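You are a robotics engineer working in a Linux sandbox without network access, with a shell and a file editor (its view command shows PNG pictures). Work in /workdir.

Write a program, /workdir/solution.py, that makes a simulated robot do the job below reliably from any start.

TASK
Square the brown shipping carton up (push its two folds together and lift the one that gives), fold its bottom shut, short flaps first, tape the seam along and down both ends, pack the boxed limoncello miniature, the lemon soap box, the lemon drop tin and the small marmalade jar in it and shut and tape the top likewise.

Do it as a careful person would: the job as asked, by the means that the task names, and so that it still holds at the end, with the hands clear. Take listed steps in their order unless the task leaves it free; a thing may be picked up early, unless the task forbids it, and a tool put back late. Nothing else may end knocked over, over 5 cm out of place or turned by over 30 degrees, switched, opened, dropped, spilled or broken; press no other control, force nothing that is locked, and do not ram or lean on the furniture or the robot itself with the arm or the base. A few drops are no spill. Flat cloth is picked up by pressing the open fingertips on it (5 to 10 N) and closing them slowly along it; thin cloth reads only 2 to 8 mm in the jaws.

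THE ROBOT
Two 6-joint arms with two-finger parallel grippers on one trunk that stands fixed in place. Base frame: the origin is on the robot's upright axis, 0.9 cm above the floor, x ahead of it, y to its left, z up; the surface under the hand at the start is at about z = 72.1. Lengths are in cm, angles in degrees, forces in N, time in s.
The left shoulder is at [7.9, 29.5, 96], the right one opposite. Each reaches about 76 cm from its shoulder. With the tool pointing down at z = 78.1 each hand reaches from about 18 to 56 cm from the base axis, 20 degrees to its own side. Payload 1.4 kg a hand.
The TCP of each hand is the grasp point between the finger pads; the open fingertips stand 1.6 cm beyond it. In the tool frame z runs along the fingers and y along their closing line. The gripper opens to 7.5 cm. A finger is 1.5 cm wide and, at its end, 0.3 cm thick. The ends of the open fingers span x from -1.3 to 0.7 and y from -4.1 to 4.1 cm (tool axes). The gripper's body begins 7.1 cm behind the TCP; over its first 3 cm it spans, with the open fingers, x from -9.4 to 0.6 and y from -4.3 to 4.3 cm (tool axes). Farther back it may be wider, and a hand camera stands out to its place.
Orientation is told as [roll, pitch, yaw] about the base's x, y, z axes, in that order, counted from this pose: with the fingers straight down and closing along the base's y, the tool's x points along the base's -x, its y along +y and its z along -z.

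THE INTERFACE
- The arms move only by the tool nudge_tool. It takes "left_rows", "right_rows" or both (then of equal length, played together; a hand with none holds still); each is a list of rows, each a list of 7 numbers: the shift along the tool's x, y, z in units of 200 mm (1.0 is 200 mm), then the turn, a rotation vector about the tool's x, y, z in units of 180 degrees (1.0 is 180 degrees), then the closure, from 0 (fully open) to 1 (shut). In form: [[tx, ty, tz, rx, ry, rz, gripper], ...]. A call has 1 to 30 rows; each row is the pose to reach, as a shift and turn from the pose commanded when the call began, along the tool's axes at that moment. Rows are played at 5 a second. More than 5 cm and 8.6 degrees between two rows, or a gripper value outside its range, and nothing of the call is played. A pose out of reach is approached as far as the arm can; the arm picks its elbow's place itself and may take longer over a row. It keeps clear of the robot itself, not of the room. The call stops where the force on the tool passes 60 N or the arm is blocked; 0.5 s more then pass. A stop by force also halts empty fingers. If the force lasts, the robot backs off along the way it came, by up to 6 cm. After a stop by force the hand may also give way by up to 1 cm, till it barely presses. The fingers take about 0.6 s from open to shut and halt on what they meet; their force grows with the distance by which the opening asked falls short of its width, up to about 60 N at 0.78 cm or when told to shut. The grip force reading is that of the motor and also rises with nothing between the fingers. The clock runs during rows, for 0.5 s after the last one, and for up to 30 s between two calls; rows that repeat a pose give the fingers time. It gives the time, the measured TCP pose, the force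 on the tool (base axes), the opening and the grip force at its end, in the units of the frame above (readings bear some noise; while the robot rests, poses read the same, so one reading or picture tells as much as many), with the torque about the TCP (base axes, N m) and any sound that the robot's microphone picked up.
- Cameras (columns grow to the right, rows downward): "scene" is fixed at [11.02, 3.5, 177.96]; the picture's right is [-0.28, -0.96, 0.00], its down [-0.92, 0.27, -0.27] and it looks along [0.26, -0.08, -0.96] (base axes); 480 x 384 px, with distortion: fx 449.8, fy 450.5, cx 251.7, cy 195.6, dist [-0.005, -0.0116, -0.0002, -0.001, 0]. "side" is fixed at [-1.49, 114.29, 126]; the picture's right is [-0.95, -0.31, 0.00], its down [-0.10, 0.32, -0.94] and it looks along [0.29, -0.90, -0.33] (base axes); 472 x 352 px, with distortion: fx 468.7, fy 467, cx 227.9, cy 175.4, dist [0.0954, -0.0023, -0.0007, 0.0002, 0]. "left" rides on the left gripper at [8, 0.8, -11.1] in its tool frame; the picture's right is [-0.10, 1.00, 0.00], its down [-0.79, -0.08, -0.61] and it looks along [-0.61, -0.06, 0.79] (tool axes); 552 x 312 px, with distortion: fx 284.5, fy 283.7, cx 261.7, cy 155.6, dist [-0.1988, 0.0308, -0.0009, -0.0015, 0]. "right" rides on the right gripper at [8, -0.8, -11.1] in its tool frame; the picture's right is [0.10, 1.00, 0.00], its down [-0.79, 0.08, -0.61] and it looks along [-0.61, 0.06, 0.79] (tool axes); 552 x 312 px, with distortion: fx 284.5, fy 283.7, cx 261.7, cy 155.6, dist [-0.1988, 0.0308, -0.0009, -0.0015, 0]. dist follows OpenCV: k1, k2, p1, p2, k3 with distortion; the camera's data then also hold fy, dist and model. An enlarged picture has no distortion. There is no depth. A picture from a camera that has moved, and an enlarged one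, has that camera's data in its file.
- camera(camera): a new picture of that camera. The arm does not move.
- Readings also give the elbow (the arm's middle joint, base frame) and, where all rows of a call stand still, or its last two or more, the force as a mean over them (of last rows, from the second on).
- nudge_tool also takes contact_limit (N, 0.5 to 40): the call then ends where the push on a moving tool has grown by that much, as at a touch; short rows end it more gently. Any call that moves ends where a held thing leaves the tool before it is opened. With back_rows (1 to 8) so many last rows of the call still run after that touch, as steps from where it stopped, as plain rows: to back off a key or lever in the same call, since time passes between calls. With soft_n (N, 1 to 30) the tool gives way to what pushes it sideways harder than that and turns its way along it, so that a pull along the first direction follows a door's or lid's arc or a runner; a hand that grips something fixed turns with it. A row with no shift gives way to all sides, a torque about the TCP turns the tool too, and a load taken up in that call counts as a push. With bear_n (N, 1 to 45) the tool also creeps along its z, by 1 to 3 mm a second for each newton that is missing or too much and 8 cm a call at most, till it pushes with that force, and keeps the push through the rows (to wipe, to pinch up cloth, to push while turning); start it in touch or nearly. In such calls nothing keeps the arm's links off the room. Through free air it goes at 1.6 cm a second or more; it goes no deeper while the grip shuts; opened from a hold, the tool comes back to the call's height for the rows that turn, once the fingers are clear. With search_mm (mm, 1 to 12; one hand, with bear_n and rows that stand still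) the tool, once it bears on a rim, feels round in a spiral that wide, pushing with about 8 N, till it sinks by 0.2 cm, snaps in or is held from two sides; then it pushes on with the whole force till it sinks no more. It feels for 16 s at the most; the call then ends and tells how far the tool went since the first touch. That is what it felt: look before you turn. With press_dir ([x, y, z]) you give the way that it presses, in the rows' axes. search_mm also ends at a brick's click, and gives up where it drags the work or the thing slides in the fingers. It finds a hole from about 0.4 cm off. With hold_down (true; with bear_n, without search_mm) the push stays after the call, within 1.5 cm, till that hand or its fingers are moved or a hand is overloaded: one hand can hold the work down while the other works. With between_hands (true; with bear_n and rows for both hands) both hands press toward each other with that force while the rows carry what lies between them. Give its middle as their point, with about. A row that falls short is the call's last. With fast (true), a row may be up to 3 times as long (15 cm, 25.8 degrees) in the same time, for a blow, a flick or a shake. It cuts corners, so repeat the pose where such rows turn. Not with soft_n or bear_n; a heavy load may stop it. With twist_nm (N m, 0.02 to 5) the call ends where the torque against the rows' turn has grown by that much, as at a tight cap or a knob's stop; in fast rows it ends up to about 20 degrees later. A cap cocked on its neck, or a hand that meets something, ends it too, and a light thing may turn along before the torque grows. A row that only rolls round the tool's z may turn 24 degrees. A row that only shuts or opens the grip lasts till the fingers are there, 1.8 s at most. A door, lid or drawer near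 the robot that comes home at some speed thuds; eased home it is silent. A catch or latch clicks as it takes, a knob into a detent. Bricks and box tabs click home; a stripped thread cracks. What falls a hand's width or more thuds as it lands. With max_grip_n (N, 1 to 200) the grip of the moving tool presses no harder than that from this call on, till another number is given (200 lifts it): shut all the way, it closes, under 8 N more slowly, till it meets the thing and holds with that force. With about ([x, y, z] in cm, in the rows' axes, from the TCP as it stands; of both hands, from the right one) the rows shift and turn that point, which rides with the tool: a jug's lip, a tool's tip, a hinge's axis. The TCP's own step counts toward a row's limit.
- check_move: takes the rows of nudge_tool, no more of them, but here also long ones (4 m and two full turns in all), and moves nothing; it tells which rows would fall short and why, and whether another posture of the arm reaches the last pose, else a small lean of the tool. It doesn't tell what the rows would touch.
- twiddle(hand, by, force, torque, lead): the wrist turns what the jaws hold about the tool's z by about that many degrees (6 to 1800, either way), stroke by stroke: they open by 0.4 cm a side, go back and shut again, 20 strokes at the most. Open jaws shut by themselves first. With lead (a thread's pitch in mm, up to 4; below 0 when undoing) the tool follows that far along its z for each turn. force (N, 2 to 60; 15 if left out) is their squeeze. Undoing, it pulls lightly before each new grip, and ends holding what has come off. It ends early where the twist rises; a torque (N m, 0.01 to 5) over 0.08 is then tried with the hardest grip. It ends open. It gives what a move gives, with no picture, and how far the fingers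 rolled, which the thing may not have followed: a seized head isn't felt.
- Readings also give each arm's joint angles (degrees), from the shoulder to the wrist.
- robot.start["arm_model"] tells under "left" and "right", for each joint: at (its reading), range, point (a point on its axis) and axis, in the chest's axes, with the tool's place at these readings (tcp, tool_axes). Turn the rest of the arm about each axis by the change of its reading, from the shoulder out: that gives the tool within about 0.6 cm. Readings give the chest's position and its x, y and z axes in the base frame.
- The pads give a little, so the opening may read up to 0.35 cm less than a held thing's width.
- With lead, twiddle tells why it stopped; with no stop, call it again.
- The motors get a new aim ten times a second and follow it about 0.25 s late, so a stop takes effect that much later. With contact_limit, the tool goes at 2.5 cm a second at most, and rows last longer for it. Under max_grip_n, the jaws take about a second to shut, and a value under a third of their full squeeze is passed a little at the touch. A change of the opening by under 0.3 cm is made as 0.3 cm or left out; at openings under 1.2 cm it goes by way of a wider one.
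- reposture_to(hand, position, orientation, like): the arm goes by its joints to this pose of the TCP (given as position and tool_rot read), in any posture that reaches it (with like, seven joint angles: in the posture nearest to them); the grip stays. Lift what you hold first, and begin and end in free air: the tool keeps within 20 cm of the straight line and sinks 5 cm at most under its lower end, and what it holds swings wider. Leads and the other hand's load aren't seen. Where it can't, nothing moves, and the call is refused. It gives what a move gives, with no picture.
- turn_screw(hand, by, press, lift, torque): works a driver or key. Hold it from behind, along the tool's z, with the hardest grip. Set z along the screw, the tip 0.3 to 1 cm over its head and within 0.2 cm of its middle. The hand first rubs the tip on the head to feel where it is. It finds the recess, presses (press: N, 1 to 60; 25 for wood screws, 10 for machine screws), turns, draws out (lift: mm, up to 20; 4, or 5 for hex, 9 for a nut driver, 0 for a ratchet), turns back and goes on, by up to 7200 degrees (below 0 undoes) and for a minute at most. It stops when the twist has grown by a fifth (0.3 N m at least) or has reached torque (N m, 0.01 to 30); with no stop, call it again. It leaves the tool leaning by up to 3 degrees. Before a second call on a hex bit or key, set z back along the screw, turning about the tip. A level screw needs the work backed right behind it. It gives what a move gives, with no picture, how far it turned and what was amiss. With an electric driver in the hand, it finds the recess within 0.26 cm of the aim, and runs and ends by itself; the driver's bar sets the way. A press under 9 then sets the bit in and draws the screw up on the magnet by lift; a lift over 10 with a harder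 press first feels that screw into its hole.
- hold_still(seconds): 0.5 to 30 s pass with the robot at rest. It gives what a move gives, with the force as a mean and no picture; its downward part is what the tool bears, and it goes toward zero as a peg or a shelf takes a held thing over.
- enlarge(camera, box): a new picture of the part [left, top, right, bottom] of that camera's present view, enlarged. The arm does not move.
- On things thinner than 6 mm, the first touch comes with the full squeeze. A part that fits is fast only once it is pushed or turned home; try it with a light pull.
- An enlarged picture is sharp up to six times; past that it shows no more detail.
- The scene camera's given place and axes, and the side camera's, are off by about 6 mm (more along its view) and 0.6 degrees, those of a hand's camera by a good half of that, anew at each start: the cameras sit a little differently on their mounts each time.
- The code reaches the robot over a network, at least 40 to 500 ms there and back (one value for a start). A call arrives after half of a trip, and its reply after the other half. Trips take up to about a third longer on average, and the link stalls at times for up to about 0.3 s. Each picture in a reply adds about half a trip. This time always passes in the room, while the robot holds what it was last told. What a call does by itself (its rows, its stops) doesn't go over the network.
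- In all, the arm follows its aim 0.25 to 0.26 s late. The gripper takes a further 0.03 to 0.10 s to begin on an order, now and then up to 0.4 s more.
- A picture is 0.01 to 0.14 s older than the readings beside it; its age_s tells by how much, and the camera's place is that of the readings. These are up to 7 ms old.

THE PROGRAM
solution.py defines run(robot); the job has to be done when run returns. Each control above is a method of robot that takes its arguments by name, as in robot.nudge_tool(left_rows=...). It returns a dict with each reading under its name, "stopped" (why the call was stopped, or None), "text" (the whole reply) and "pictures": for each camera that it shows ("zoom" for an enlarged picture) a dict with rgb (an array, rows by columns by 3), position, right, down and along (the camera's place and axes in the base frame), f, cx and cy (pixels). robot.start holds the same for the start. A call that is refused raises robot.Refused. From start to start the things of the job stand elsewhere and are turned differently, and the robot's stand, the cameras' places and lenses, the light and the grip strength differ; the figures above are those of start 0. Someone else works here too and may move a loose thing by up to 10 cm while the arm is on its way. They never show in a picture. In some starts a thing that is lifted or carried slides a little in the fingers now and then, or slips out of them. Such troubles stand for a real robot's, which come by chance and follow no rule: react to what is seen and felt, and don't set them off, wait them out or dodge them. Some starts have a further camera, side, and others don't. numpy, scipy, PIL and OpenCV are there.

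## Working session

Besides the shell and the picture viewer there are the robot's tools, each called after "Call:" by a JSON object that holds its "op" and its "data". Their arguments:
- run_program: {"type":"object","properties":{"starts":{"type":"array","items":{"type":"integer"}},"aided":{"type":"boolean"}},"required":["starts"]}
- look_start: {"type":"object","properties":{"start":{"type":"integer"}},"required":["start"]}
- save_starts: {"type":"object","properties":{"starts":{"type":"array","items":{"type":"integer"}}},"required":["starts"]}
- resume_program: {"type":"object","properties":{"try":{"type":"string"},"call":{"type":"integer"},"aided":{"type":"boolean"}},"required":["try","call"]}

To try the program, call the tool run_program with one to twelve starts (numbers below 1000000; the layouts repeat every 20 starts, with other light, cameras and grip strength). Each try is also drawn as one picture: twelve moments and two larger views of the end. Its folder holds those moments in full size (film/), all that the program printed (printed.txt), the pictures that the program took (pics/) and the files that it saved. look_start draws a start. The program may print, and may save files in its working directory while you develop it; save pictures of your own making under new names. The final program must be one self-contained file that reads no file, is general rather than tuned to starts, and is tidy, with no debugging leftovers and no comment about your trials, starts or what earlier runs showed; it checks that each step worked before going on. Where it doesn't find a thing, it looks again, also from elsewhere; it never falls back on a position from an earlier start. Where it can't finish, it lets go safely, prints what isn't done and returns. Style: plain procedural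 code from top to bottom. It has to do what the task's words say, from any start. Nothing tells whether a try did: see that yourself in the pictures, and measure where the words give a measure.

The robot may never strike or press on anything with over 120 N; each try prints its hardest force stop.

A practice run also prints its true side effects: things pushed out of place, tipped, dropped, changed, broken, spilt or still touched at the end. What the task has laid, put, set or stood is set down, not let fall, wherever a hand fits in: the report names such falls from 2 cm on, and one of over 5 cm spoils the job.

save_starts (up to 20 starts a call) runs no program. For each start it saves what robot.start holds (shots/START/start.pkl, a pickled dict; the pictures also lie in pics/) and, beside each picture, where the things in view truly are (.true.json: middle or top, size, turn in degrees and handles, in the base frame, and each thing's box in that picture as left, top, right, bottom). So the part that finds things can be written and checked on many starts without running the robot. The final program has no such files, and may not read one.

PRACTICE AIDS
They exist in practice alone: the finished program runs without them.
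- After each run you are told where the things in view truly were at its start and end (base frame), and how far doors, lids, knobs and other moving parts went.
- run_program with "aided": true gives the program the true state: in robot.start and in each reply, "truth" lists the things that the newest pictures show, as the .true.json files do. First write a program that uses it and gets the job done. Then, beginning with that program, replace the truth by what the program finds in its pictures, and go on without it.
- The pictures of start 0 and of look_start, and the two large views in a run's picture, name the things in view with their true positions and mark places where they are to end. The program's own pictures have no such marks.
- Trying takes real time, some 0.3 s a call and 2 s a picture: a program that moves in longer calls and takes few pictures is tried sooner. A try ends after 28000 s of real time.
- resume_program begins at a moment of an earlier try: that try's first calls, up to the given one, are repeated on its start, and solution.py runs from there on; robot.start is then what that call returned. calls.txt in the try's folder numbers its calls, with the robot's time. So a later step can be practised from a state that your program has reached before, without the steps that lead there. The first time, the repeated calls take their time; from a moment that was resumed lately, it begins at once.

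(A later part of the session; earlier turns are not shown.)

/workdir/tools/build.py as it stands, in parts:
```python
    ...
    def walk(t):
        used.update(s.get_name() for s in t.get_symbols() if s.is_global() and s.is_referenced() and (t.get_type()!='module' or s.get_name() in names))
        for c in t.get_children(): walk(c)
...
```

```bash
cd /workdir; grep -n -B25 -A12 "Trouble" runs/126_start10/log.txt | cut -c1-220; sed -n '/^def place_flat_carton/,/^def /p' src/square.py; grep -n "^def " src/square.py; sed -n '/^def follow/,/^def /p' src/base.py
```

```text
1-   squaring place (46 -14 -116) 7.9 room 4.0; now (49 -5 -31) -417.4
2-   drag left right (46 -8 -74)
3-   check every row is in reach
4-   [21] stopped in row 3 (left hand): the arm was blocked (hand on something outside); the commanded pose is now the measured one
5:Trouble: a hand met something
6-   FAILED [21] play:370 < move:391 < feel_along:1340 < place_flat_carton:1362 < get_ready:2471
7-   bearings left (2.9 3.8)
8-   squaring place (46 -14 -116) 7.9 room 4.0; now (43 -9 -42) -17.4
9-   drag left right (44 -11 -80)
10-   squaring place (46 -14 -116) 7.9 room 4.0; now (41 -11 -39) -27.3
11-   edge right (41 -15 -92)
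12-   squaring place (46 -14 -116) 7.9 room 4.0; now (44 -11 -104) 6.5
13-   calibrated on 18 of 19 tips 4 cost 26 table 72.03
14-   calibrated on 19 of 19 tips 4 cost 23 table 72.02
15-CHECKPOINT 1 call 129 clock 404.7
16-G see seen 0 (64.6 -40.7) 46 true [63.1, -44.3, 75.3] 47.0 0 age 7
17-   gun move [-4.  0.  0.] room 7.6
def place_flat_carton(tolerance):
    """Slides the flat carton till it lies about as well for squaring as it can; if it doesn't follow a drag, it is pushed."""
    dragging = True
    dragging = not globals().get('BY_EDGE')  #dev
    for attempt in range(10):
        C = bench_frame()
        now = vec(*C[:2, 3], wrap(heading(C[:3, 0]) + 110) - 110)
        goal, gain = squaring_place(now)
        if gain < tolerance + attempt / 6:
            break
        way, paths = drags(now, goal) if dragging else edge_push(now, goal)
        print('   drag' if dragging else '   edge', *paths, fm([*way[-1][:2, 3], heading(way[-1][:3, 0])], 0))  #dev
        if paths:
            feel_along(paths, 8 if dragging else 3)
            note_carton(*opened(way[-1], FLAT_ANGLE))
            see_flat_carton(on_bench(S['carton'][:3, 3]), 22)
        progress = flat_distance(C, bench_pose(goal)) - flat_distance(bench_frame(), bench_pose(goal))
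        dragging ^= bool(progress < 0.25 * flat_distance(C, way[-1]))


def tip_distance():
7:def bench_frame():
13:def opened(C, angle):
17:def fold_place(angle, reach=WIDTH):
22:def pushers(lean):
27:def rocked(T, C, degrees):
31:def edgewise(turns, flattest):
36:def pinning():
42:def squaring_hands(C):
58:def squaring_place(now):
70:def drags(now, goal):
88:def flat_distance(A, B):
93:def edge_push(now, goal):
118:def feel_along(paths, newtons):
133:def place_flat_carton(tolerance):
153:def tip_distance():
157:def push_folds(newtons):
190:def overbend():
216:def square_up():
def follow(speed=6.0, hindrance=99.0, **paths):
    """Goes through the poses one by one, aiming ahead by what the soft joints last fell short; gives up if a hand stays so far above."""
    lag = {hand: np.zeros(6) for hand in paths}
    for step in zip(*paths.values()):
        move(speed, **{hand: within_range(hand, solve_arm(hand, T)[0] + lag[hand]) for hand, T in zip(paths, step)})
        for hand, T in zip(paths, step):
            lag[hand] = np.clip(solve_arm(hand, S['aim'][hand])[0] - solve_arm(hand, measured(hand))[0], -MOST_LAG, MOST_LAG)
            if measured(hand)[2, 3] > T[2, 3] + hindrance:
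                return False
    return True


def grip(wait=3, options=None, **gaps):
```

```bash
cd /workdir && python3 tools/build.py final && wc solution.py && diff solution.py /tmp/solution_125.py; grep -n "#" solution.py | grep -v "# -----" | head; grep -n "print(\|open(\|pickle\|TRUTH\|truth\|verbose\|globals()" solution.py; python3 - <<'E'
import ast,re,collections
src=open('/workdir/solution.py').read(); t=ast.parse(src)
names=collections.Counter(n.id for n in ast.walk(t) if isinstance(n,ast.Name) and isinstance(n.ctx,ast.Load))
for n in t.body:
    if isinstance(n,ast.FunctionDef) and not names[n.name]: print('unused',n.name)
    if isinstance(n,ast.Assign):
        for m in ast.walk(n.targets[0]):
            if isinstance(m,ast.Name) and not names[m.id]: print('unused',m.id)
print(max(map(len,src.split('\n'))))
E
sed -n 1,50p solution.py
```

```text
  2508  17279 128100 solution.py
1858c1858
<     grips = [placed((x, -2.75, 1.2 + abs(tilt) / 30), rot((1, 0, 0), tilt) @ rot((0, 1, 0), -lean) @ down()) for x in (-9, -12) for lean in range(0, 51, 10)
---
>     grips = [placed((x, -2.75, 1.2 + abs(tilt) / 30), rot((0, 1, 0), -lean) @ rot((1, 0, 0), tilt) @ down()) for x in (-9, -12) for lean in range(0, 51, 10)
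842:LOOKS = {  # the size of a search cell, and for each look the painted parts from below up
329:        print('The', hand, 'arm stays as it is:', refusal)
2485:        print('Trouble:', trouble)
2505:            print('Not done:', ', '.join(name for name, *_ in STEPS[k:]))
2508:    print('The carton is packed, and taped at both ends.')
unused run
162
import itertools
import math

import cv2
import numpy as np
from scipy import ndimage, optimize
from scipy.spatial.transform import Rotation

HANDS = ('left', 'right')
SIDE = {'left': 1.0, 'right': -1.0}
FEET = {hand: np.array([6, 30 * SIDE[hand], 96]) for hand in HANDS}
UP = np.array([0.0, 0.0, 1.0])
FINGERS_DOWN = np.diag([-1.0, 1.0, -1.0])
FULL_GAP, BENCH_HEIGHT = 7.5, 72.6
S = {}


class Failed(Exception):
    """A step could not be done."""


class Slipped(Failed):
    """What a hand held has left it."""


# ---------------------------------------------------------------- poses

def vec(*a):
    return np.array(a, float)


def unit(v):
    v = np.asarray(v, float)
    return v / (np.linalg.norm(v) + 1e-12)


def rot(axis, degrees):
    return cv2.Rodrigues(unit(axis) * math.radians(degrees))[0]


def rotvec(R):
    return np.degrees(Rotation.from_matrix(R).as_rotvec())


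def from_rotvec(v):
    return cv2.Rodrigues(np.radians(np.asarray(v, float)))[0]


def pose(p=(0, 0, 0), R=np.eye(3)):
    """A 4 x 4 pose, or a stack of them."""
```

Call:
{"op": "run_program", "data": {"starts": [204,205,206,207,209,210,211,218,219,203,212,215], "aided": false}}

```text
start 204: the program ran to its end; ended at 1873 s after 989 calls; force stops 0; side effects: none; picture: runs/127_start204/film.png
truly, at the start (base frame, cm): brown shipping carton middle [44.4, -10.2, 73.2], turned -69.0 degrees; boxed limoncello miniature middle [47.5, 25.9, 75.8], turned 169.0 degrees; brown shipping carton inside top [40.2, -11.8, 80.9], turned -69.0 degrees; lemon soap box middle [49.3, 33.6, 75.4], turned 169.0 degrees; lemon drop tin middle [49.8, 15.3, 75.4], turned 166.0 degrees; small marmalade jar middle [40.5, 17.5, 75.8], turned 166.0 degrees; brown shipping carton left bottom flap middle [35.2, -10.0, 73.8], turned to 0.0 degrees (shut 90.0, open 0.0); brown shipping carton front bottom flap middle [36.1, -13.4, 73.2], turned to 0.0 degrees (shut 90.0, open 0.0); terracotta tile middle [30.6, 65.3, 73.4], turned -77.0 degrees; brown shipping carton left wall middle [43.1, -6.9, 73.8], turned to 2.0 degrees (shut 90.0, open 0.0); brown shipping carton back bottom flap middle [41.6, -27.4, 74.1], turned to 0.0 degrees (shut 90.0, open 0.0); folded blue t-shirt middle [49.8, 68.9, 78.2], turned -76.0 degrees; brown shipping carton left top flap middle [51.0, -3.8, 73.8], turned to 0.0 degrees (shut 90.0, open 0.0); folded blue t-shirt middle [50.0, 68.4, 76.1], turned -75.0 degrees; brown shipping carton front top flap middle [52.6, -6.9, 73.2], turned to 0.0 degrees (shut 90.0, open 0.0); brown shipping carton back wall middle [49.9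, -24.1, 74.1], turned to 178.0 degrees (shut 90.0, open 0.0)
truly, at the end (base frame, cm): brown shipping carton middle [53.6, -5.4, 78.2], turned -40.0 degrees; boxed limoncello miniature middle [50.4, -5.9, 75.6], turned 143.0 degrees; brown shipping carton inside top [48.7, -11.3, 73.8], turned -40.0 degrees; lemon soap box middle [43.9, -9.5, 75.3], turned -32.0 degrees; lemon drop tin middle [44.4, -9.2, 78.3], turned 113.0 degrees; small marmalade jar middle [50.4, -11.4, 75.3], turned 142.0 degrees
truly, parts that move: brown shipping carton left bottom flap turns from 90 (shut) to 0 (open) degrees: 0 at the start, -0.4 to 154.8 on the way, 89.7 at the end; brown shipping carton front bottom flap turns from 90 (shut) to 0 (open) degrees: 0 at the start, -2.2 to 90.3 on the way, 90 at the end; brown shipping carton left wall turns from 90 (shut) to 0 (open) degrees: 2 at the start, 2 to 135 on the way, 88 at the end; brown shipping carton back bottom flap turns from 90 (shut) to 0 (open) degrees: 0 at the start, -3.2 to 90.3 on the way, 90 at the end; brown shipping carton left top flap turns from 90 (shut) to 0 (open) degrees: 0 at the start, -53.2 to 110.3 on the way, 90 at the end; brown shipping carton front top flap turns from 90 (shut) to 0 (open) degrees: 0 at the start, -2.7 to 90.3 on the way, 90.3 at the end; brown shipping carton back wall turns from 90 (shut) to 0 (open) degrees: 178 at the start, 45 to 178 on the way, 92 at the end; brown shipping carton back top flap turns from 90 (shut) to 0 (open) degrees: 0 at the start, -5.5 to 90.3 on the way, 90.3 at the end
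The carton is packed, and taped at both ends.

start 205: the program ran to its end; ended at 2098 s after 1125 calls; force stops 0; side effects: none; picture: runs/127_start205/film.png
truly, at the start (base frame, cm): brown shipping carton middle [37.1, -18.7, 72.6], turned -70.0 degrees; boxed limoncello miniature middle [50.4, 20.4, 75.1], turned -143.0 degrees; brown shipping carton inside top [32.9, -20.2, 80.2], turned -70.0 degrees; lemon soap box middle [45.8, 27.2, 74.7], turned -143.0 degrees; lemon drop tin middle [59.7, 14.4, 74.6], turned -146.0 degrees; small marmalade jar middle [52.6, 9.6, 75.2], turned -146.0 degrees; brown shipping carton left bottom flap middle [27.9, -18.3, 73.2], turned to 0.0 degrees (shut 90.0, open 0.0); brown shipping carton left wall middle [35.9, -15.4, 73.2], turned to 2.0 degrees (shut 90.0, open 0.0); brown shipping carton front bottom flap middle [28.8, -21.7, 72.6], turned to 0.0 degrees (shut 90.0, open 0.0); brown shipping carton left top flap middle [43.9, -12.5, 73.2], turned to 0.0 degrees (shut 90.0, open 0.0); brown shipping carton front top flap middle [45.5, -15.6, 72.6], turned to 0.0 degrees (shut 90.0, open 0.0); brown shipping carton back bottom flap middle [33.9, -35.8, 73.5], turned to 0.0 degrees (shut 90.0, open 0.0); brown shipping carton back wall middle [42.3, -32.8, 73.5], turned to 178.0 degrees (shut 90.0, open 0.0); terracotta tile middle [44.6, 61.1, 72.8], turned -98.0 degrees; brown shipping carton back top flap middle [50.6, -29.7, 73.5], turned to 0.0 degrees (shut 90.0, open 0.0); brown shipping carton right top flap middle [51.5, -33.1, 72.8], turned to -0.0 degrees (shut 90.0, open 0.0)
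truly, at the end (base frame, cm): brown shipping carton middle [53.0, -7.2, 77.6], turned -43.0 degrees; boxed limoncello miniature middle [49.4, -8.0, 74.9], turned -39.0 degrees; brown shipping carton inside top [47.8, -12.9, 73.2], turned -43.0 degrees; lemon soap box middle [42.9, -10.4, 74.6], turned -45.0 degrees; lemon drop tin middle [43.3, -10.6, 77.5], turned 20.0 degrees; small marmalade jar middle [47.6, -14.8, 74.8], turned -55.0 degrees
truly, parts that move: brown shipping carton left bottom flap turns from 90 (shut) to 0 (open) degrees: 0 at the start, -0.1 to 154.2 on the way, 89.7 at the end; brown shipping carton left wall turns from 90 (shut) to 0 (open) degrees: 2 at the start, 2 to 135 on the way, 89.3 at the end; brown shipping carton front bottom flap turns from 90 (shut) to 0 (open) degrees: 0 at the start, -4.2 to 90.3 on the way, 90 at the end; brown shipping carton left top flap turns from 90 (shut) to 0 (open) degrees: 0 at the start, -59.4 to 110.5 on the way, 90 at the end; brown shipping carton front top flap turns from 90 (shut) to 0 (open) degrees: 0 at the start, -3.3 to 90.3 on the way, 90.3 at the end; brown shipping carton back bottom flap turns from 90 (shut) to 0 (open) degrees: 0 at the start, -4 to 90.3 on the way, 90 at the end; brown shipping carton back wall turns from 90 (shut) to 0 (open) degrees: 178 at the start, 45 to 178 on the way, 90.7 at the end; brown shipping carton back top flap turns from 90 (shut) to 0 (open) degrees: 0 at the start, -2.1 to 90.3 on the way, 90.3 at the end
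Trouble: a thing slipped out of the right hand
The carton is packed, and taped at both ends.

start 206: the program ran to its end; ended at 1826 s after 1002 calls; force stops 0; side effects: none; picture: runs/127_start206/film.png
truly, at the start (base frame, cm): brown shipping carton middle [39.4, -16.5, 72.9], turned -81.0 degrees; boxed limoncello miniature middle [44.5, 16.3, 75.5], turned -146.0 degrees; brown shipping carton inside top [35.0, -17.1, 80.6], turned -81.0 degrees; lemon soap box middle [39.8, 23.9, 75.1], turned -146.0 degrees; lemon drop tin middle [54.1, 9.4, 74.9], turned -149.0 degrees; small marmalade jar middle [46.3, 4.6, 75.7], turned -149.0 degrees; terracotta tile middle [45.5, 58.8, 73.2], turned -92.0 degrees; brown shipping carton front bottom flap middle [30.6, -17.8, 72.9], turned to 0.0 degrees (shut 90.0, open 0.0); brown shipping carton left bottom flap middle [30.4, -14.3, 73.6], turned to 0.0 degrees (shut 90.0, open 0.0); brown shipping carton back bottom flap middle [32.9, -32.6, 73.8], turned to 0.0 degrees (shut 90.0, open 0.0); brown shipping carton left wall middle [38.8, -13.0, 73.6], turned to 2.0 degrees (shut 90.0, open 0.0); brown shipping carton back wall middle [41.6, -31.3, 73.8], turned to 178.0 degrees (shut 90.0, open 0.0); brown shipping carton left top flap middle [47.2, -11.7, 73.6], turned to 0.0 degrees (shut 90.0, open 0.0); brown shipping carton front top flap middle [48.1, -15.1, 72.9], turned to 0.0 degrees (shut 90.0, open 0.0); brown shipping carton back top flap middle [50.4, -29.9, 73.8], turned to 0.0 degrees (shut 90.0, open 0.0); brown shipping carton right top flap middle [50.6, -33.5, 73.2], turned to -0.0 degrees (shut 90.0, open 0.0)
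truly, at the end (base frame, cm): brown shipping carton middle [55.0, -10.3, 78.0], turned -43.0 degrees; boxed limoncello miniature middle [51.8, -10.2, 75.5], turned -43.0 degrees; brown shipping carton inside top [49.7, -15.9, 73.5], turned -43.0 degrees; lemon soap box middle [45.2, -13.3, 75.0], turned -43.0 degrees; lemon drop tin middle [45.6, -13.7, 78.0], turned -144.0 degrees; small marmalade jar middle [50.2, -18.2, 75.5], turned 134.0 degrees
truly, parts that move: brown shipping carton front bottom flap turns from 90 (shut) to 0 (open) degrees: 0 at the start, -6.2 to 90.3 on the way, 90 at the end; brown shipping carton left bottom flap turns from 90 (shut) to 0 (open) degrees: 0 at the start, -0.2 to 154.5 on the way, 89.7 at the end; brown shipping carton back bottom flap turns from 90 (shut) to 0 (open) degrees: 0 at the start, -5.8 to 90.3 on the way, 90 at the end; brown shipping carton left wall turns from 90 (shut) to 0 (open) degrees: 2 at the start, 2 to 135 on the way, 87.7 at the end; brown shipping carton back wall turns from 90 (shut) to 0 (open) degrees: 178 at the start, 45 to 178 on the way, 92.3 at the end; brown shipping carton left top flap turns from 90 (shut) to 0 (open) degrees: 0 at the start, -57 to 113.9 on the way, 90 at the end; brown shipping carton front top flap turns from 90 (shut) to 0 (open) degrees: 0 at the start, -3.4 to 90.3 on the way, 90.3 at the end; brown shipping carton back top flap turns from 90 (shut) to 0 (open) degrees: 0 at the start, -5.6 to 90.3 on the way, 90.3 at the end
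The carton is packed, and taped at both ends.

start 207: the program ran to its end; ended at 592 s after 251 calls; force stops 0; side effects: none; picture: runs/127_start207/film.png
truly, at the start (base frame, cm): brown shipping carton middle [44.1, -1.3, 73.7], turned -75.0 degrees; boxed limoncello miniature middle [42.2, 30.9, 76.2], turned 155.0 degrees; brown shipping carton inside top [39.8, -2.5, 81.4], turned -75.0 degrees; lemon soap box middle [46.1, 38.3, 75.8], turned 155.0 degrees; lemon drop tin middle [41.4, 19.6, 75.7], turned 152.0 degrees; small marmalade jar middle [33.2, 23.9, 76.3], turned 152.0 degrees; brown shipping carton left bottom flap middle [35.0, -0.1, 74.4], turned to 0.0 degrees (shut 90.0, open 0.0); brown shipping carton front bottom flap middle [35.5, -3.6, 73.7], turned to 0.0 degrees (shut 90.0, open 0.0); brown shipping carton left wall middle [43.2, 2.0, 74.4], turned to 2.0 degrees (shut 90.0, open 0.0); brown shipping carton back bottom flap middle [39.4, -18.1, 74.6], turned to 0.0 degrees (shut 90.0, open 0.0); order board middle [41.2, 29.1, 73.9], turned 152.0 degrees; brown shipping carton back wall middle [48.0, -15.8, 74.6], turned to 178.0 degrees (shut 90.0, open 0.0); brown shipping carton left top flap middle [51.4, 4.2, 74.4], turned to 0.0 degrees (shut 90.0, open 0.0); brown shipping carton front top flap middle [52.7, 1.0, 73.7], turned to 0.0 degrees (shut 90.0, open 0.0); brown shipping carton back top flap middle [56.6, -13.5, 74.6], turned to 0.0 degrees (shut 90.0, open 0.0)
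truly, at the end (base frame, cm): boxed limoncello miniature middle [42.2, 30.9, 76.2], turned 155.0 degrees; brown shipping carton inside top [42.5, -12.8, 81.4], turned -112.0 degrees; lemon soap box middle [46.1, 38.3, 75.8], turned 155.0 degrees; lemon drop tin middle [41.4, 19.6, 75.7], turned 152.0 degrees; small marmalade jar middle [33.2, 23.9, 76.3], turned 152.0 degrees
truly, parts that move: brown shipping carton left bottom flap turns from 90 (shut) to 0 (open) degrees: 0 at the start, 0 to 0.4 on the way, 0.4 at the end; brown shipping carton front bottom flap turns from 90 (shut) to 0 (open) degrees: 0 at the start, 0 to 0 on the way, -0 at the end; brown shipping carton left wall turns from 90 (shut) to 0 (open) degrees: 2 at the start, 2 to 2 on the way, 2 at the end; brown shipping carton back bottom flap turns from 90 (shut) to 0 (open) degrees: 0 at the start, 0 to 0 on the way, 0 at the end; brown shipping carton back wall turns from 90 (shut) to 0 (open) degrees: 178 at the start, 178 to 178 on the way, 178 at the end; brown shipping carton left top flap turns from 90 (shut) to 0 (open) degrees: 0 at the start, 0 to 0 on the way, -0 at the end; brown shipping carton front top flap turns from 90 (shut) to 0 (open) degrees: 0 at the start, 0 to 0 on the way, 0 at the end; brown shipping carton back top flap turns from 90 (shut) to 0 (open) degrees: 0 at the start, 0 to 0.5 on the way, 0.5 at the end
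Trouble: a hand met something
Trouble: a hand met something
Trouble: a hand met something
Trouble: a hand met something
Trouble: a hand met something
Not done: find the things, square the carton, fold the bottom shut, tape the bottom, pack the goods, fold the top shut, tape the top, put the tape gun back

start 209: the program ran to its end; ended at 1936 s after 1000 calls; force stops 0; side effects: none; picture: runs/127_start209/film.png
truly, at the start (base frame, cm): brown shipping carton middle [28.3, -11.6, 72.2], turned -11.0 degrees; boxed limoncello miniature middle [40.3, 16.9, 74.7], turned -107.0 degrees; brown shipping carton inside top [27.4, -15.9, 79.9], turned -11.0 degrees; lemon soap box middle [31.9, 20.0, 74.3], turned -107.0 degrees; lemon drop tin middle [52.3, 17.7, 74.4], turned -110.0 degrees; small marmalade jar middle [48.9, 8.5, 75.0], turned -110.0 degrees; brown shipping carton back bottom flap middle [41.3, -23.2, 73.1], turned to 0.0 degrees (shut 90.0, open 0.0); brown shipping carton back wall middle [43.0, -14.5, 73.1], turned to 178.0 degrees (shut 90.0, open 0.0); brown shipping carton front bottom flap middle [26.6, -20.3, 72.2], turned to 0.0 degrees (shut 90.0, open 0.0); brown shipping carton left bottom flap middle [23.2, -19.2, 72.9], turned to 0.0 degrees (shut 90.0, open 0.0); brown shipping carton left wall middle [24.9, -10.9, 72.9], turned to 2.0 degrees (shut 90.0, open 0.0); brown shipping carton back top flap middle [44.7, -5.8, 73.1], turned to 0.0 degrees (shut 90.0, open 0.0); brown shipping carton front top flap middle [30.0, -2.9, 72.2], turned to 0.0 degrees (shut 90.0, open 0.0); brown shipping carton left top flap middle [26.5, -2.6, 72.9], turned to 0.0 degrees (shut 90.0, open 0.0); brown shipping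 carton right top flap middle [48.1, -6.8, 72.5], turned to -0.0 degrees (shut 90.0, open 0.0); terracotta tile middle [38.5, 60.7, 72.5], turned -95.0 degrees
truly, at the end (base frame, cm): boxed limoncello miniature middle [47.4, -8.6, 74.5], turned 135.0 degrees; brown shipping carton inside top [44.9, -13.6, 72.8], turned -46.0 degrees; lemon soap box middle [40.3, -10.6, 74.2], turned 134.0 degrees; lemon drop tin middle [40.8, -10.9, 77.2], turned 28.0 degrees; small marmalade jar middle [45.3, -15.9, 74.8], turned -135.0 degrees
truly, parts that move: brown shipping carton back bottom flap turns from 90 (shut) to 0 (open) degrees: 0 at the start, -5 to 90.3 on the way, 90 at the end; brown shipping carton back wall turns from 90 (shut) to 0 (open) degrees: 178 at the start, 45 to 178 on the way, 92.5 at the end; brown shipping carton front bottom flap turns from 90 (shut) to 0 (open) degrees: 0 at the start, -4.8 to 90.3 on the way, 90 at the end; brown shipping carton left bottom flap turns from 90 (shut) to 0 (open) degrees: 0 at the start, -0.3 to 154.8 on the way, 89.7 at the end; brown shipping carton left wall turns from 90 (shut) to 0 (open) degrees: 2 at the start, 2 to 135 on the way, 87.5 at the end; brown shipping carton back top flap turns from 90 (shut) to 0 (open) degrees: 0 at the start, -2.2 to 90.3 on the way, 90.3 at the end; brown shipping carton front top flap turns from 90 (shut) to 0 (open) degrees: 0 at the start, -1.9 to 90.3 on the way, 90.3 at the end; brown shipping carton left top flap turns from 90 (shut) to 0 (open) degrees: 0 at the start, -56.1 to 113.3 on the way, 90 at the end
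The carton is packed, and taped at both ends.

start 210: the program ran to its end; ended at 2403 s after 1225 calls; force stops 0; side effects: none; picture: runs/127_start210/film.png
truly, at the start (base frame, cm): brown shipping carton middle [49.3, -6.8, 72.6], turned -31.0 degrees; boxed limoncello miniature middle [35.6, 30.7, 75.1], turned -175.0 degrees; brown shipping carton inside top [47.0, -10.6, 80.3], turned -31.0 degrees; lemon soap box middle [35.2, 39.7, 74.7], turned -175.0 degrees; lemon drop tin middle [40.8, 19.7, 74.7], turned -178.0 degrees; small marmalade jar middle [31.2, 19.3, 75.4], turned -178.0 degrees; order board middle [35.7, 28.6, 72.8], turned -178.0 degrees; brown shipping carton left bottom flap middle [41.9, -12.2, 73.2], turned to 0.0 degrees (shut 90.0, open 0.0); brown shipping carton left wall middle [46.3, -4.9, 73.2], turned to 2.0 degrees (shut 90.0, open 0.0); brown shipping carton front bottom flap middle [44.7, -14.3, 72.6], turned to 0.0 degrees (shut 90.0, open 0.0); brown shipping carton left top flap middle [50.8, 2.3, 73.2], turned to 0.0 degrees (shut 90.0, open 0.0); brown shipping carton front top flap middle [54.0, 0.8, 72.6], turned to 0.0 degrees (shut 90.0, open 0.0); brown shipping carton back bottom flap middle [57.5, -22.2, 73.5], turned to 0.0 degrees (shut 90.0, open 0.0); brown shipping carton back wall middle [62.1, -14.6, 73.5], turned to 178.0 degrees (shut 90.0, open 0.0); brown shipping carton back top flap middle [66.8, -7.0, 73.5], turned to 0.0 degrees (shut 90.0, open 0.0); brown shipping carton right top flap middle [69.5, -9.2, 72.8], turned to -0.0 degrees (shut 90.0, open 0.0)
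truly, at the end (base frame, cm): brown shipping carton middle [55.9, -4.5, 77.6], turned -40.0 degrees; boxed limoncello miniature middle [52.2, -5.3, 74.9], turned 143.0 degrees; brown shipping carton inside top [51.0, -10.4, 73.2], turned -40.0 degrees; lemon soap box middle [46.0, -7.7, 74.6], turned 140.0 degrees; lemon drop tin middle [46.4, -7.9, 77.5], turned -28.0 degrees; small marmalade jar middle [51.5, -11.9, 75.1], turned 5.0 degrees
truly, parts that move: brown shipping carton left bottom flap turns from 90 (shut) to 0 (open) degrees: 0 at the start, -0.4 to 154.9 on the way, 89.7 at the end; brown shipping carton left wall turns from 90 (shut) to 0 (open) degrees: 2 at the start, 2 to 135 on the way, 89.5 at the end; brown shipping carton front bottom flap turns from 90 (shut) to 0 (open) degrees: 0 at the start, -4.7 to 90.3 on the way, 90 at the end; brown shipping carton left top flap turns from 90 (shut) to 0 (open) degrees: 0 at the start, -58 to 108.9 on the way, 90 at the end; brown shipping carton front top flap turns from 90 (shut) to 0 (open) degrees: 0 at the start, -3.9 to 90.3 on the way, 90.3 at the end; brown shipping carton back bottom flap turns from 90 (shut) to 0 (open) degrees: 0 at the start, -4.8 to 90.3 on the way, 90 at the end; brown shipping carton back wall turns from 90 (shut) to 0 (open) degrees: 178 at the start, 45 to 178 on the way, 90.5 at the end; brown shipping carton back top flap turns from 90 (shut) to 0 (open) degrees: 0 at the start, -5.2 to 90.3 on the way, 90.2 at the end
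The carton is packed, and taped at both ends.

start 211: the program ran to its end; ended at 5888 s after 1768 calls; force stops 0; side effects: order mini broken; picture: runs/127_start211/film.png
truly, at the start (base frame, cm): brown shipping carton middle [42.8, -16.1, 72.9], turned -102.0 degrees; boxed limoncello miniature middle [59.7, 12.3, 75.3], turned 71.0 degrees; brown shipping carton inside top [38.4, -15.2, 80.5], turned -102.0 degrees; lemon soap box middle [68.0, 9.0, 74.9], turned 71.0 degrees; lemon drop tin middle [47.7, 12.3, 75.0], turned 68.0 degrees; small marmalade jar middle [51.2, 20.7, 75.5], turned 68.0 degrees; brown shipping carton left bottom flap middle [35.2, -10.9, 73.5], turned to 0.0 degrees (shut 90.0, open 0.0); brown shipping carton front bottom flap middle [34.1, -14.3, 72.9], turned to 0.0 degrees (shut 90.0, open 0.0); brown shipping carton back bottom flap middle [31.0, -29.0, 73.8], turned to 0.0 degrees (shut 90.0, open 0.0); brown shipping carton left wall middle [43.5, -12.7, 73.5], turned to 2.0 degrees (shut 90.0, open 0.0); brown shipping carton back wall middle [39.7, -30.8, 73.8], turned to 178.0 degrees (shut 90.0, open 0.0); brown shipping carton left top flap middle [51.8, -14.4, 73.5], turned to 0.0 degrees (shut 90.0, open 0.0); brown shipping carton front top flap middle [51.5, -18.0, 72.9], turned to 0.0 degrees (shut 90.0, open 0.0); terracotta tile middle [45.1, 60.3, 73.1], turned -89.0 degrees; brown shipping carton back top flap middle [48.4, -32.6, 73.8], turned to 0.0 degrees (shut 90.0, open 0.0)
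truly, at the end (base frame, cm): brown shipping carton middle [50.4, -26.7, 77.9], turned -80.0 degrees; boxed limoncello miniature middle [35.3, 1.9, 74.4], turned 117.0 degrees; brown shipping carton inside top [42.9, -28.0, 73.5], turned -80.0 degrees; lemon soap box middle [68.0, 9.0, 74.9], turned 71.0 degrees; lemon drop tin middle [47.7, 12.3, 75.0], turned 68.0 degrees; small marmalade jar middle [51.2, 20.7, 75.5], turned 68.0 degrees; brown shipping carton back top flap middle [35.4, -30.0, 86.8], turned to -0.9 degrees (shut 90.0, open 0.0); brown shipping carton right top flap middle [45.3, -41.1, 86.0], turned to -27.6 degrees (shut 90.0, open 0.0); brown shipping carton front top flap middle [50.4, -26.7, 86.8], turned to 0.3 degrees (shut 90.0, open 0.0); brown shipping carton back wall middle [35.4, -30.0, 77.9], turned to 92.5 degrees (shut 90.0, open 0.0); brown shipping carton left top flap middle [40.6, -15.6, 86.0], turned to -27.2 degrees (shut 90.0, open 0.0); brown shipping carton right wall middle [44.9, -39.4, 77.9], turned to 87.5 degrees (shut 90.0, open 0.0)
truly, parts that move: brown shipping carton left bottom flap turns from 90 (shut) to 0 (open) degrees: 0 at the start, -0.9 to 154.8 on the way, 89.8 at the end; brown shipping carton front bottom flap turns from 90 (shut) to 0 (open) degrees: 0 at the start, -3.3 to 90.3 on the way, 90.1 at the end; brown shipping carton back bottom flap turns from 90 (shut) to 0 (open) degrees: 0 at the start, -3.9 to 90.3 on the way, 90.1 at the end; brown shipping carton left wall turns from 90 (shut) to 0 (open) degrees: 2 at the start, 2 to 135 on the way, 87.5 at the end; brown shipping carton back wall turns from 90 (shut) to 0 (open) degrees: 178 at the start, 45 to 178 on the way, 92.5 at the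 end; brown shipping carton left top flap turns from 90 (shut) to 0 (open) degrees: 0 at the start, -53.7 to 0 on the way, -27.2 at the end; brown shipping carton front top flap turns from 90 (shut) to 0 (open) degrees: 0 at the start, -3.8 to 6.6 on the way, 0.3 at the end; brown shipping carton back top flap turns from 90 (shut) to 0 (open) degrees: 0 at the start, -2.8 to 2.3 on the way, -0.9 at the end
Trouble: the limoncello cannot be packed
Trouble: the limoncello cannot be packed
Trouble: the limoncello cannot be packed
Trouble: the limoncello cannot be packed
Trouble: the limoncello cannot be packed
Not done: pack the goods, fold the top shut, tape the top, put the tape gun back

start 218: the program ran to its end; ended at 2255 s after 1138 calls; force stops 0; side effects: none; picture: runs/127_start218/film.png
truly, at the start (base frame, cm): brown shipping carton middle [29.6, -19.8, 72.7], turned -86.0 degrees; boxed limoncello miniature middle [35.6, 14.2, 75.1], turned -130.0 degrees; brown shipping carton inside top [25.1, -20.2, 80.3], turned -86.0 degrees; lemon soap box middle [29.4, 20.0, 74.7], turned -130.0 degrees; lemon drop tin middle [46.3, 10.1, 74.8], turned -133.0 degrees; small marmalade jar middle [40.4, 3.8, 75.4], turned -133.0 degrees; order board middle [37.1, 12.8, 72.9], turned -133.0 degrees; brown shipping carton left wall middle [29.3, -16.3, 73.3], turned to 2.0 degrees (shut 90.0, open 0.0); brown shipping carton back wall middle [30.6, -34.8, 73.6], turned to 178.0 degrees (shut 90.0, open 0.0); brown shipping carton front top flap middle [38.4, -19.2, 72.7], turned to 0.0 degrees (shut 90.0, open 0.0); brown shipping carton left top flap middle [37.8, -15.7, 73.3], turned to 0.0 degrees (shut 90.0, open 0.0); brown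 shipping carton back top flap middle [39.5, -34.2, 73.6], turned to 0.0 degrees (shut 90.0, open 0.0); brown shipping carton front bottom flap middle [20.7, -20.5, 72.7], turned to 0.0 degrees (shut 90.0, open 0.0); brown shipping carton left bottom flap middle [20.9, -16.9, 73.3], turned to 0.0 degrees (shut 90.0, open 0.0); brown shipping carton back bottom flap middle [21.8, -35.4, 73.6], turned to 0.0 degrees (shut 90.0, open 0.0); carton leaflet middle [66.7, -24.6, 85.8], turned -91.0 degrees
truly, at the end (base frame, cm): brown shipping carton middle [47.1, -13.0, 77.7], turned -50.0 degrees; boxed limoncello miniature middle [43.2, -13.6, 74.9], turned -49.0 degrees; brown shipping carton inside top [41.3, -18.0, 73.3], turned -50.0 degrees; lemon soap box middle [36.6, -14.8, 74.6], turned 130.0 degrees; lemon drop tin middle [37.3, -15.3, 77.5], turned -47.0 degrees; small marmalade jar middle [40.8, -20.0, 75.1], turned 135.0 degrees; brown shipping carton back top flap middle [38.4, -20.5, 82.8], turned to 90.3 degrees (shut 90.0, open 0.0); brown shipping carton right top flap middle [46.1, -23.6, 82.4], turned to 90.0 degrees (shut 90.0, open 0.0)
truly, parts that move: brown shipping carton left wall turns from 90 (shut) to 0 (open) degrees: 2 at the start, 2 to 135 on the way, 89.6 at the end; brown shipping carton back wall turns from 90 (shut) to 0 (open) degrees: 178 at the start, 45 to 178 on the way, 90.4 at the end; brown shipping carton front top flap turns from 90 (shut) to 0 (open) degrees: 0 at the start, -2.3 to 90.3 on the way, 90.3 at the end; brown shipping carton left top flap turns from 90 (shut) to 0 (open) degrees: 0 at the start, -57.2 to 111.1 on the way, 90 at the end; brown shipping carton back top flap turns from 90 (shut) to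 0 (open) degrees: 0 at the start, -5.2 to 90.3 on the way, 90.3 at the end; brown shipping carton front bottom flap turns from 90 (shut) to 0 (open) degrees: 0 at the start, -5.1 to 90.1 on the way, 90 at the end; brown shipping carton left bottom flap turns from 90 (shut) to 0 (open) degrees: 0 at the start, -0.3 to 156 on the way, 89.7 at the end; brown shipping carton back bottom flap turns from 90 (shut) to 0 (open) degrees: 0 at the start, -6.6 to 90.3 on the way, 90 at the end
The carton is packed, and taped at both ends.

start 219: the program ran to its end; ended at 2076 s after 1089 calls; force stops 0; side effects: none; picture: runs/127_start219/film.png
truly, at the start (base frame, cm): brown shipping carton middle [39.6, -8.4, 72.7], turned -61.0 degrees; boxed limoncello miniature middle [43.8, 19.7, 75.1], turned 126.0 degrees; brown shipping carton inside top [35.7, -10.5, 80.4], turned -61.0 degrees; lemon soap box middle [51.0, 24.4, 74.7], turned 126.0 degrees; lemon drop tin middle [37.7, 9.7, 74.9], turned 123.0 degrees; small marmalade jar middle [32.2, 18.1, 75.4], turned 123.0 degrees; brown shipping carton left bottom flap middle [30.4, -9.4, 73.3], turned to 0.0 degrees (shut 90.0, open 0.0); brown shipping carton front bottom flap middle [31.8, -12.7, 72.7], turned to 0.0 degrees (shut 90.0, open 0.0); brown shipping carton left wall middle [37.9, -5.3, 73.3], turned to 2.0 degrees (shut 90.0, open 0.0); order board middle [42.1, 18.6, 72.9], turned 123.0 degrees; brown shipping carton back bottom flap middle [39.0, -25.8, 73.6], turned to 0.0 degrees (shut 90.0, open 0.0); brown shipping carton left top flap middle [45.3, -1.2, 73.3], turned to 0.0 degrees (shut 90.0, open 0.0); brown shipping carton back wall middle [46.8, -21.5, 73.6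], turned to 178.0 degrees (shut 90.0, open 0.0); brown shipping carton front top flap middle [47.3, -4.1, 72.7], turned to 0.0 degrees (shut 90.0, open 0.0); brown shipping carton back top flap middle [54.6, -17.2, 73.6], turned to 0.0 degrees (shut 90.0, open 0.0); brown shipping carton right top flap middle [55.9, -20.4, 72.9], turned to -0.0 degrees (shut 90.0, open 0.0)
truly, at the end (base frame, cm): brown shipping carton middle [51.6, -12.4, 77.7], turned -60.0 degrees; boxed limoncello miniature middle [47.9, -12.4, 74.9], turned 120.0 degrees; brown shipping carton inside top [44.9, -16.2, 73.3], turned -60.0 degrees; lemon soap box middle [41.0, -12.2, 74.7], turned -60.0 degrees; lemon drop tin middle [41.4, -12.1, 77.7], turned -160.0 degrees; small marmalade jar middle [44.5, -17.7, 75.0], turned -73.0 degrees; brown shipping carton back top flap middle [38.6, -20.4, 86.6], turned to 1.3 degrees (shut 90.0, open 0.0); brown shipping carton right top flap middle [50.8, -26.5, 86.2], turned to -6.8 degrees (shut 90.0, open 0.0)
truly, parts that move: brown shipping carton left bottom flap turns from 90 (shut) to 0 (open) degrees: 0 at the start, -0.5 to 153.3 on the way, 89.7 at the end; brown shipping carton front bottom flap turns from 90 (shut) to 0 (open) degrees: 0 at the start, -3.1 to 90.3 on the way, 89.9 at the end; brown shipping carton left wall turns from 90 (shut) to 0 (open) degrees: 2 at the start, 2 to 135 on the way, 87.8 at the end; brown shipping carton back bottom flap turns from 90 (shut) to 0 (open) degrees: 0 at the start, -3.6 to 90.3 on the way, 89.9 at the end; brown shipping carton left top flap turns from 90 (shut) to 0 (open) degrees: 0 at the start, -59.6 to 2.6 on the way, -7.6 at the end; brown shipping carton back wall turns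 from 90 (shut) to 0 (open) degrees: 178 at the start, 45 to 178 on the way, 92.2 at the end; brown shipping carton front top flap turns from 90 (shut) to 0 (open) degrees: 0 at the start, -1.5 to 16.1 on the way, 3.4 at the end; brown shipping carton back top flap turns from 90 (shut) to 0 (open) degrees: 0 at the start, -4.4 to 5.2 on the way, 1.3 at the end
Trouble: the short top flaps do not stay folded
Trouble: no clear way for the left hand
Trouble: the left hand cannot reach where it should go
Trouble: the left hand cannot reach where it should go
Trouble: the left hand cannot reach where it should go
Not done: fold the top shut, tape the top, put the tape gun back

start 203: the program ran to its end; ended at 2039 s after 970 calls; force stops 0; side effects: none; picture: runs/127_start203/film.png
truly, at the start (base frame, cm): brown shipping carton middle [37.4, -17.9, 73.1], turned -74.0 degrees; boxed limoncello miniature middle [49.3, 16.1, 75.5], turned -150.0 degrees; brown shipping carton inside top [33.1, -19.1, 80.7], turned -74.0 degrees; lemon soap box middle [45.3, 24.0, 75.1], turned -150.0 degrees; lemon drop tin middle [58.5, 8.6, 75.2], turned -153.0 degrees; small marmalade jar middle [50.0, 4.2, 75.7], turned -153.0 degrees; brown shipping carton left bottom flap middle [28.2, -16.8, 73.7], turned to 0.0 degrees (shut 90.0, open 0.0); brown shipping carton left wall middle [36.4, -14.5, 73.7], turned to 2.0 degrees (shut 90.0, open 0.0); brown shipping carton front bottom flap middle [28.8, -20.3, 73.1], turned to 0.0 degrees (shut 90.0, open 0.0); brown shipping carton left top flap middle [44.6, -12.1, 73.7], turned to 0.0 degrees (shut 90.0, open 0.0); terracotta tile middle [41.5, 59.3, 73.3], turned -94.0 degrees; brown shipping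 carton front top flap middle [45.9, -15.4, 73.1], turned to 0.0 degrees (shut 90.0, open 0.0); brown shipping carton back bottom flap middle [33.0, -34.7, 74.0], turned to 0.0 degrees (shut 90.0, open 0.0); brown shipping carton back wall middle [41.5, -32.3, 74.0], turned to 178.0 degrees (shut 90.0, open 0.0); brown shipping carton back top flap middle [50.0, -29.8, 74.0], turned to 0.0 degrees (shut 90.0, open 0.0); brown shipping carton right top flap middle [50.6, -33.3, 73.3], turned to -0.0 degrees (shut 90.0, open 0.0)
truly, at the end (base frame, cm): brown shipping carton middle [53.1, -9.5, 78.1], turned -45.0 degrees; boxed limoncello miniature middle [49.8, -10.1, 75.3], turned 141.0 degrees; brown shipping carton inside top [47.7, -15.0, 73.7], turned -45.0 degrees; lemon soap box middle [43.2, -12.2, 75.0], turned 135.0 degrees; lemon drop tin middle [43.6, -12.4, 77.9], turned -150.0 degrees; small marmalade jar middle [45.1, -19.1, 75.2], turned 123.0 degrees
truly, parts that move: brown shipping carton left bottom flap turns from 90 (shut) to 0 (open) degrees: 0 at the start, -0.2 to 159.2 on the way, 89.7 at the end; brown shipping carton left wall turns from 90 (shut) to 0 (open) degrees: 2 at the start, 2 to 135 on the way, 89 at the end; brown shipping carton front bottom flap turns from 90 (shut) to 0 (open) degrees: 0 at the start, -2.7 to 90.3 on the way, 90 at the end; brown shipping carton left top flap turns from 90 (shut) to 0 (open) degrees: 0 at the start, -55 to 106.4 on the way, 90 at the end; brown shipping carton front top flap turns from 90 (shut) to 0 (open) degrees: 0 at the start, -1.9 to 90.3 on the way, 90.3 at the end; brown shipping carton back bottom flap turns from 90 (shut) to 0 (open) degrees: 0 at the start, -3.3 to 90.3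 on the way, 90 at the end; brown shipping carton back wall turns from 90 (shut) to 0 (open) degrees: 178 at the start, 45 to 178 on the way, 91 at the end; brown shipping carton back top flap turns from 90 (shut) to 0 (open) degrees: 0 at the start, -5.4 to 90.3 on the way, 90.3 at the end
The carton is packed, and taped at both ends.

start 212: the program ran to its end; ended at 1063 s after 449 calls; force stops 0; side effects: none; picture: runs/127_start212/film.png
truly, at the start (base frame, cm): brown shipping carton middle [25.0, -27.7, 72.8], turned -126.0 degrees; boxed limoncello miniature middle [42.7, -0.6, 75.3], turned -60.0 degrees; brown shipping carton inside top [21.4, -25.1, 80.5], turned -126.0 degrees; lemon soap box middle [35.2, -4.4, 74.9], turned -60.0 degrees; lemon drop tin middle [49.9, 7.9, 74.9], turned -63.0 degrees; small marmalade jar middle [53.9, 0.1, 75.5], turned -63.0 degrees; terracotta tile middle [41.7, 44.4, 73.1], turned -103.0 degrees; folded blue t-shirt middle [60.4, 39.1, 77.8], turned -103.0 degrees; folded blue t-shirt middle [60.4, 38.6, 75.7], turned -102.0 degrees; brown shipping carton left wall middle [27.1, -24.8, 73.5], turned to 2.0 degrees (shut 90.0, open 0.0); brown shipping carton left top flap middle [34.0, -29.8, 73.5], turned to 0.0 degrees (shut 90.0, open 0.0); folded blue t-shirt middle [60.4, 39.2, 73.7], turned -105.0 degrees; brown shipping carton front top flap middle [32.2, -32.8, 72.8], turned to 0.0 degrees (shut 90.0, open 0.0); brown shipping carton left bottom flap middle [20.2, -19.9, 73.5], turned to 0.0 degrees (shut 90.0, open 0.0); brown shipping carton front bottom flap middle [17.8, -22.5, 72.8], turned to 0.0 degrees (shut 90.0, open 0.0); brown shipping carton back wall middle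 [16.3, -39.9, 73.8], turned to 178.0 degrees (shut 90.0, open 0.0)
truly, at the end (base frame, cm): brown shipping carton middle [27.9, -2.7, 86.7], turned -96.0 degrees; boxed limoncello miniature middle [49.2, 1.7, 75.3], turned -89.0 degrees; brown shipping carton inside top [35.2, -4.2, 91.5], turned -96.0 degrees; lemon soap box middle [34.0, 9.8, 74.6], turned -84.0 degrees; lemon drop tin middle [53.3, 8.4, 74.9], turned -54.0 degrees; small marmalade jar middle [53.9, 0.1, 75.5], turned -63.0 degrees; brown shipping carton right bottom flap middle [34.5, -11.7, 90.9], turned to 88.1 degrees (shut 90.0, open 0.0); brown shipping carton right wall middle [34.3, -14.9, 85.6], turned to 88.2 degrees (shut 90.0, open 0.0); brown shipping carton front bottom flap middle [29.5, -4.0, 94.9], turned to 34.7 degrees (shut 90.0, open 0.0); brown shipping carton back bottom flap middle [40.0, -5.6, 95.1], turned to 42.4 degrees (shut 90.0, open 0.0)
truly, parts that move: brown shipping carton left wall turns from 90 (shut) to 0 (open) degrees: 2 at the start, 2 to 135 on the way, 88.3 at the end; brown shipping carton left top flap turns from 90 (shut) to 0 (open) degrees: 0 at the start, 0 to 2.6 on the way, 1.5 at the end; brown shipping carton front top flap turns from 90 (shut) to 0 (open) degrees: 0 at the start, -0.5 to 4.7 on the way, 1.6 at the end; brown shipping carton left bottom flap turns from 90 (shut) to 0 (open) degrees: 0 at the start, -0.8 to 156.6 on the way, 94.1 at the end; brown shipping carton front bottom flap turns from 90 (shut) to 0 (open) degrees: 0 at the start, -2.3 to 90.3 on the way, 34.7 at the end; brown shipping carton back wall turns from 90 (shut) to 0 (open) degrees: 178 at the start, 45 to 178 on the way, 91.7 at the end; brown shipping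 carton back top flap turns from 90 (shut) to 0 (open) degrees: 0 at the start, -1.4 to 3.6 on the way, -1.4 at the end; brown shipping carton back bottom flap turns from 90 (shut) to 0 (open) degrees: 0 at the start, -3.8 to 90.5 on the way, 42.4 at the end
Trouble: the carton gives way to the tape gun
Trouble: the carton is not to be seen
Not done: tape the bottom, pack the goods, fold the top shut, tape the top, put the tape gun back

start 215: the program ran to its end; ended at 2039 s after 1044 calls; force stops 0; side effects: none; picture: runs/127_start215/film.png
truly, at the start (base frame, cm): brown shipping carton middle [49.6, -11.7, 72.2], turned -96.0 degrees; boxed limoncello miniature middle [62.2, 21.3, 74.7], turned 172.0 degrees; brown shipping carton inside top [45.1, -11.2, 79.9], turned -96.0 degrees; lemon soap box middle [63.9, 29.9, 74.3], turned 172.0 degrees; lemon drop tin middle [64.5, 9.8, 74.2], turned 169.0 degrees; small marmalade jar middle [55.7, 11.5, 74.8], turned 169.0 degrees; brown shipping carton left bottom flap middle [41.5, -7.3, 72.8], turned to 0.0 degrees (shut 90.0, open 0.0); brown shipping carton front bottom flap middle [40.7, -10.8, 72.2], turned to 0.0 degrees (shut 90.0, open 0.0); brown shipping carton back bottom flap middle [39.2, -25.7, 73.1], turned to 0.0 degrees (shut 90.0, open 0.0); brown shipping carton left wall middle [49.9, -8.2, 72.8], turned to 2.0 degrees (shut 90.0, open 0.0); brown shipping carton back wall middle [48.0, -26.6, 73.1], turned to 178.0 degrees (shut 90.0, open 0.0); brown shipping carton left top flap middle [58.4, -9.1, 72.8], turned to 0.0 degrees (shut 90.0, open 0.0); brown shipping carton front top flap middle [58.4, -12.6, 72.2], turned to 0.0 degrees (shut 90.0, open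 0.0); brown shipping carton back top flap middle [56.9, -27.5, 73.1], turned to 0.0 degrees (shut 90.0, open 0.0); order board middle [61.8, 19.3, 72.4], turned 169.0 degrees
truly, at the end (base frame, cm): brown shipping carton middle [54.5, -5.6, 77.2], turned -39.0 degrees; boxed limoncello miniature middle [51.2, -6.2, 74.6], turned -36.0 degrees; brown shipping carton inside top [49.7, -11.5, 72.8], turned -39.0 degrees; lemon soap box middle [44.5, -9.5, 74.3], turned -40.0 degrees; lemon drop tin middle [45.2, -9.3, 77.3], turned -39.0 degrees; small marmalade jar middle [49.9, -13.3, 74.4], turned 110.0 degrees
truly, parts that move: brown shipping carton left bottom flap turns from 90 (shut) to 0 (open) degrees: 0 at the start, -0.6 to 154.3 on the way, 89.7 at the end; brown shipping carton front bottom flap turns from 90 (shut) to 0 (open) degrees: 0 at the start, -2.3 to 90.3 on the way, 90 at the end; brown shipping carton back bottom flap turns from 90 (shut) to 0 (open) degrees: 0 at the start, -2.2 to 90.3 on the way, 90 at the end; brown shipping carton left wall turns from 90 (shut) to 0 (open) degrees: 2 at the start, 2 to 135 on the way, 87.5 at the end; brown shipping carton back wall turns from 90 (shut) to 0 (open) degrees: 178 at the start, 45 to 178 on the way, 92.5 at the end; brown shipping carton left top flap turns from 90 (shut) to 0 (open) degrees: 0 at the start, -59.6 to 112.3 on the way, 90 at the end; brown shipping carton front top flap turns from 90 (shut) to 0 (open) degrees: 0 at the start, -0.9 to 90.3 on the way, 90.3 at the end; brown shipping carton back top flap turns from 90 (shut) to 0 (open) degrees: 0 at the start, -2.2 to 90.3 on the way, 90.3 at the end
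The carton is packed, and taped at both ends.
```

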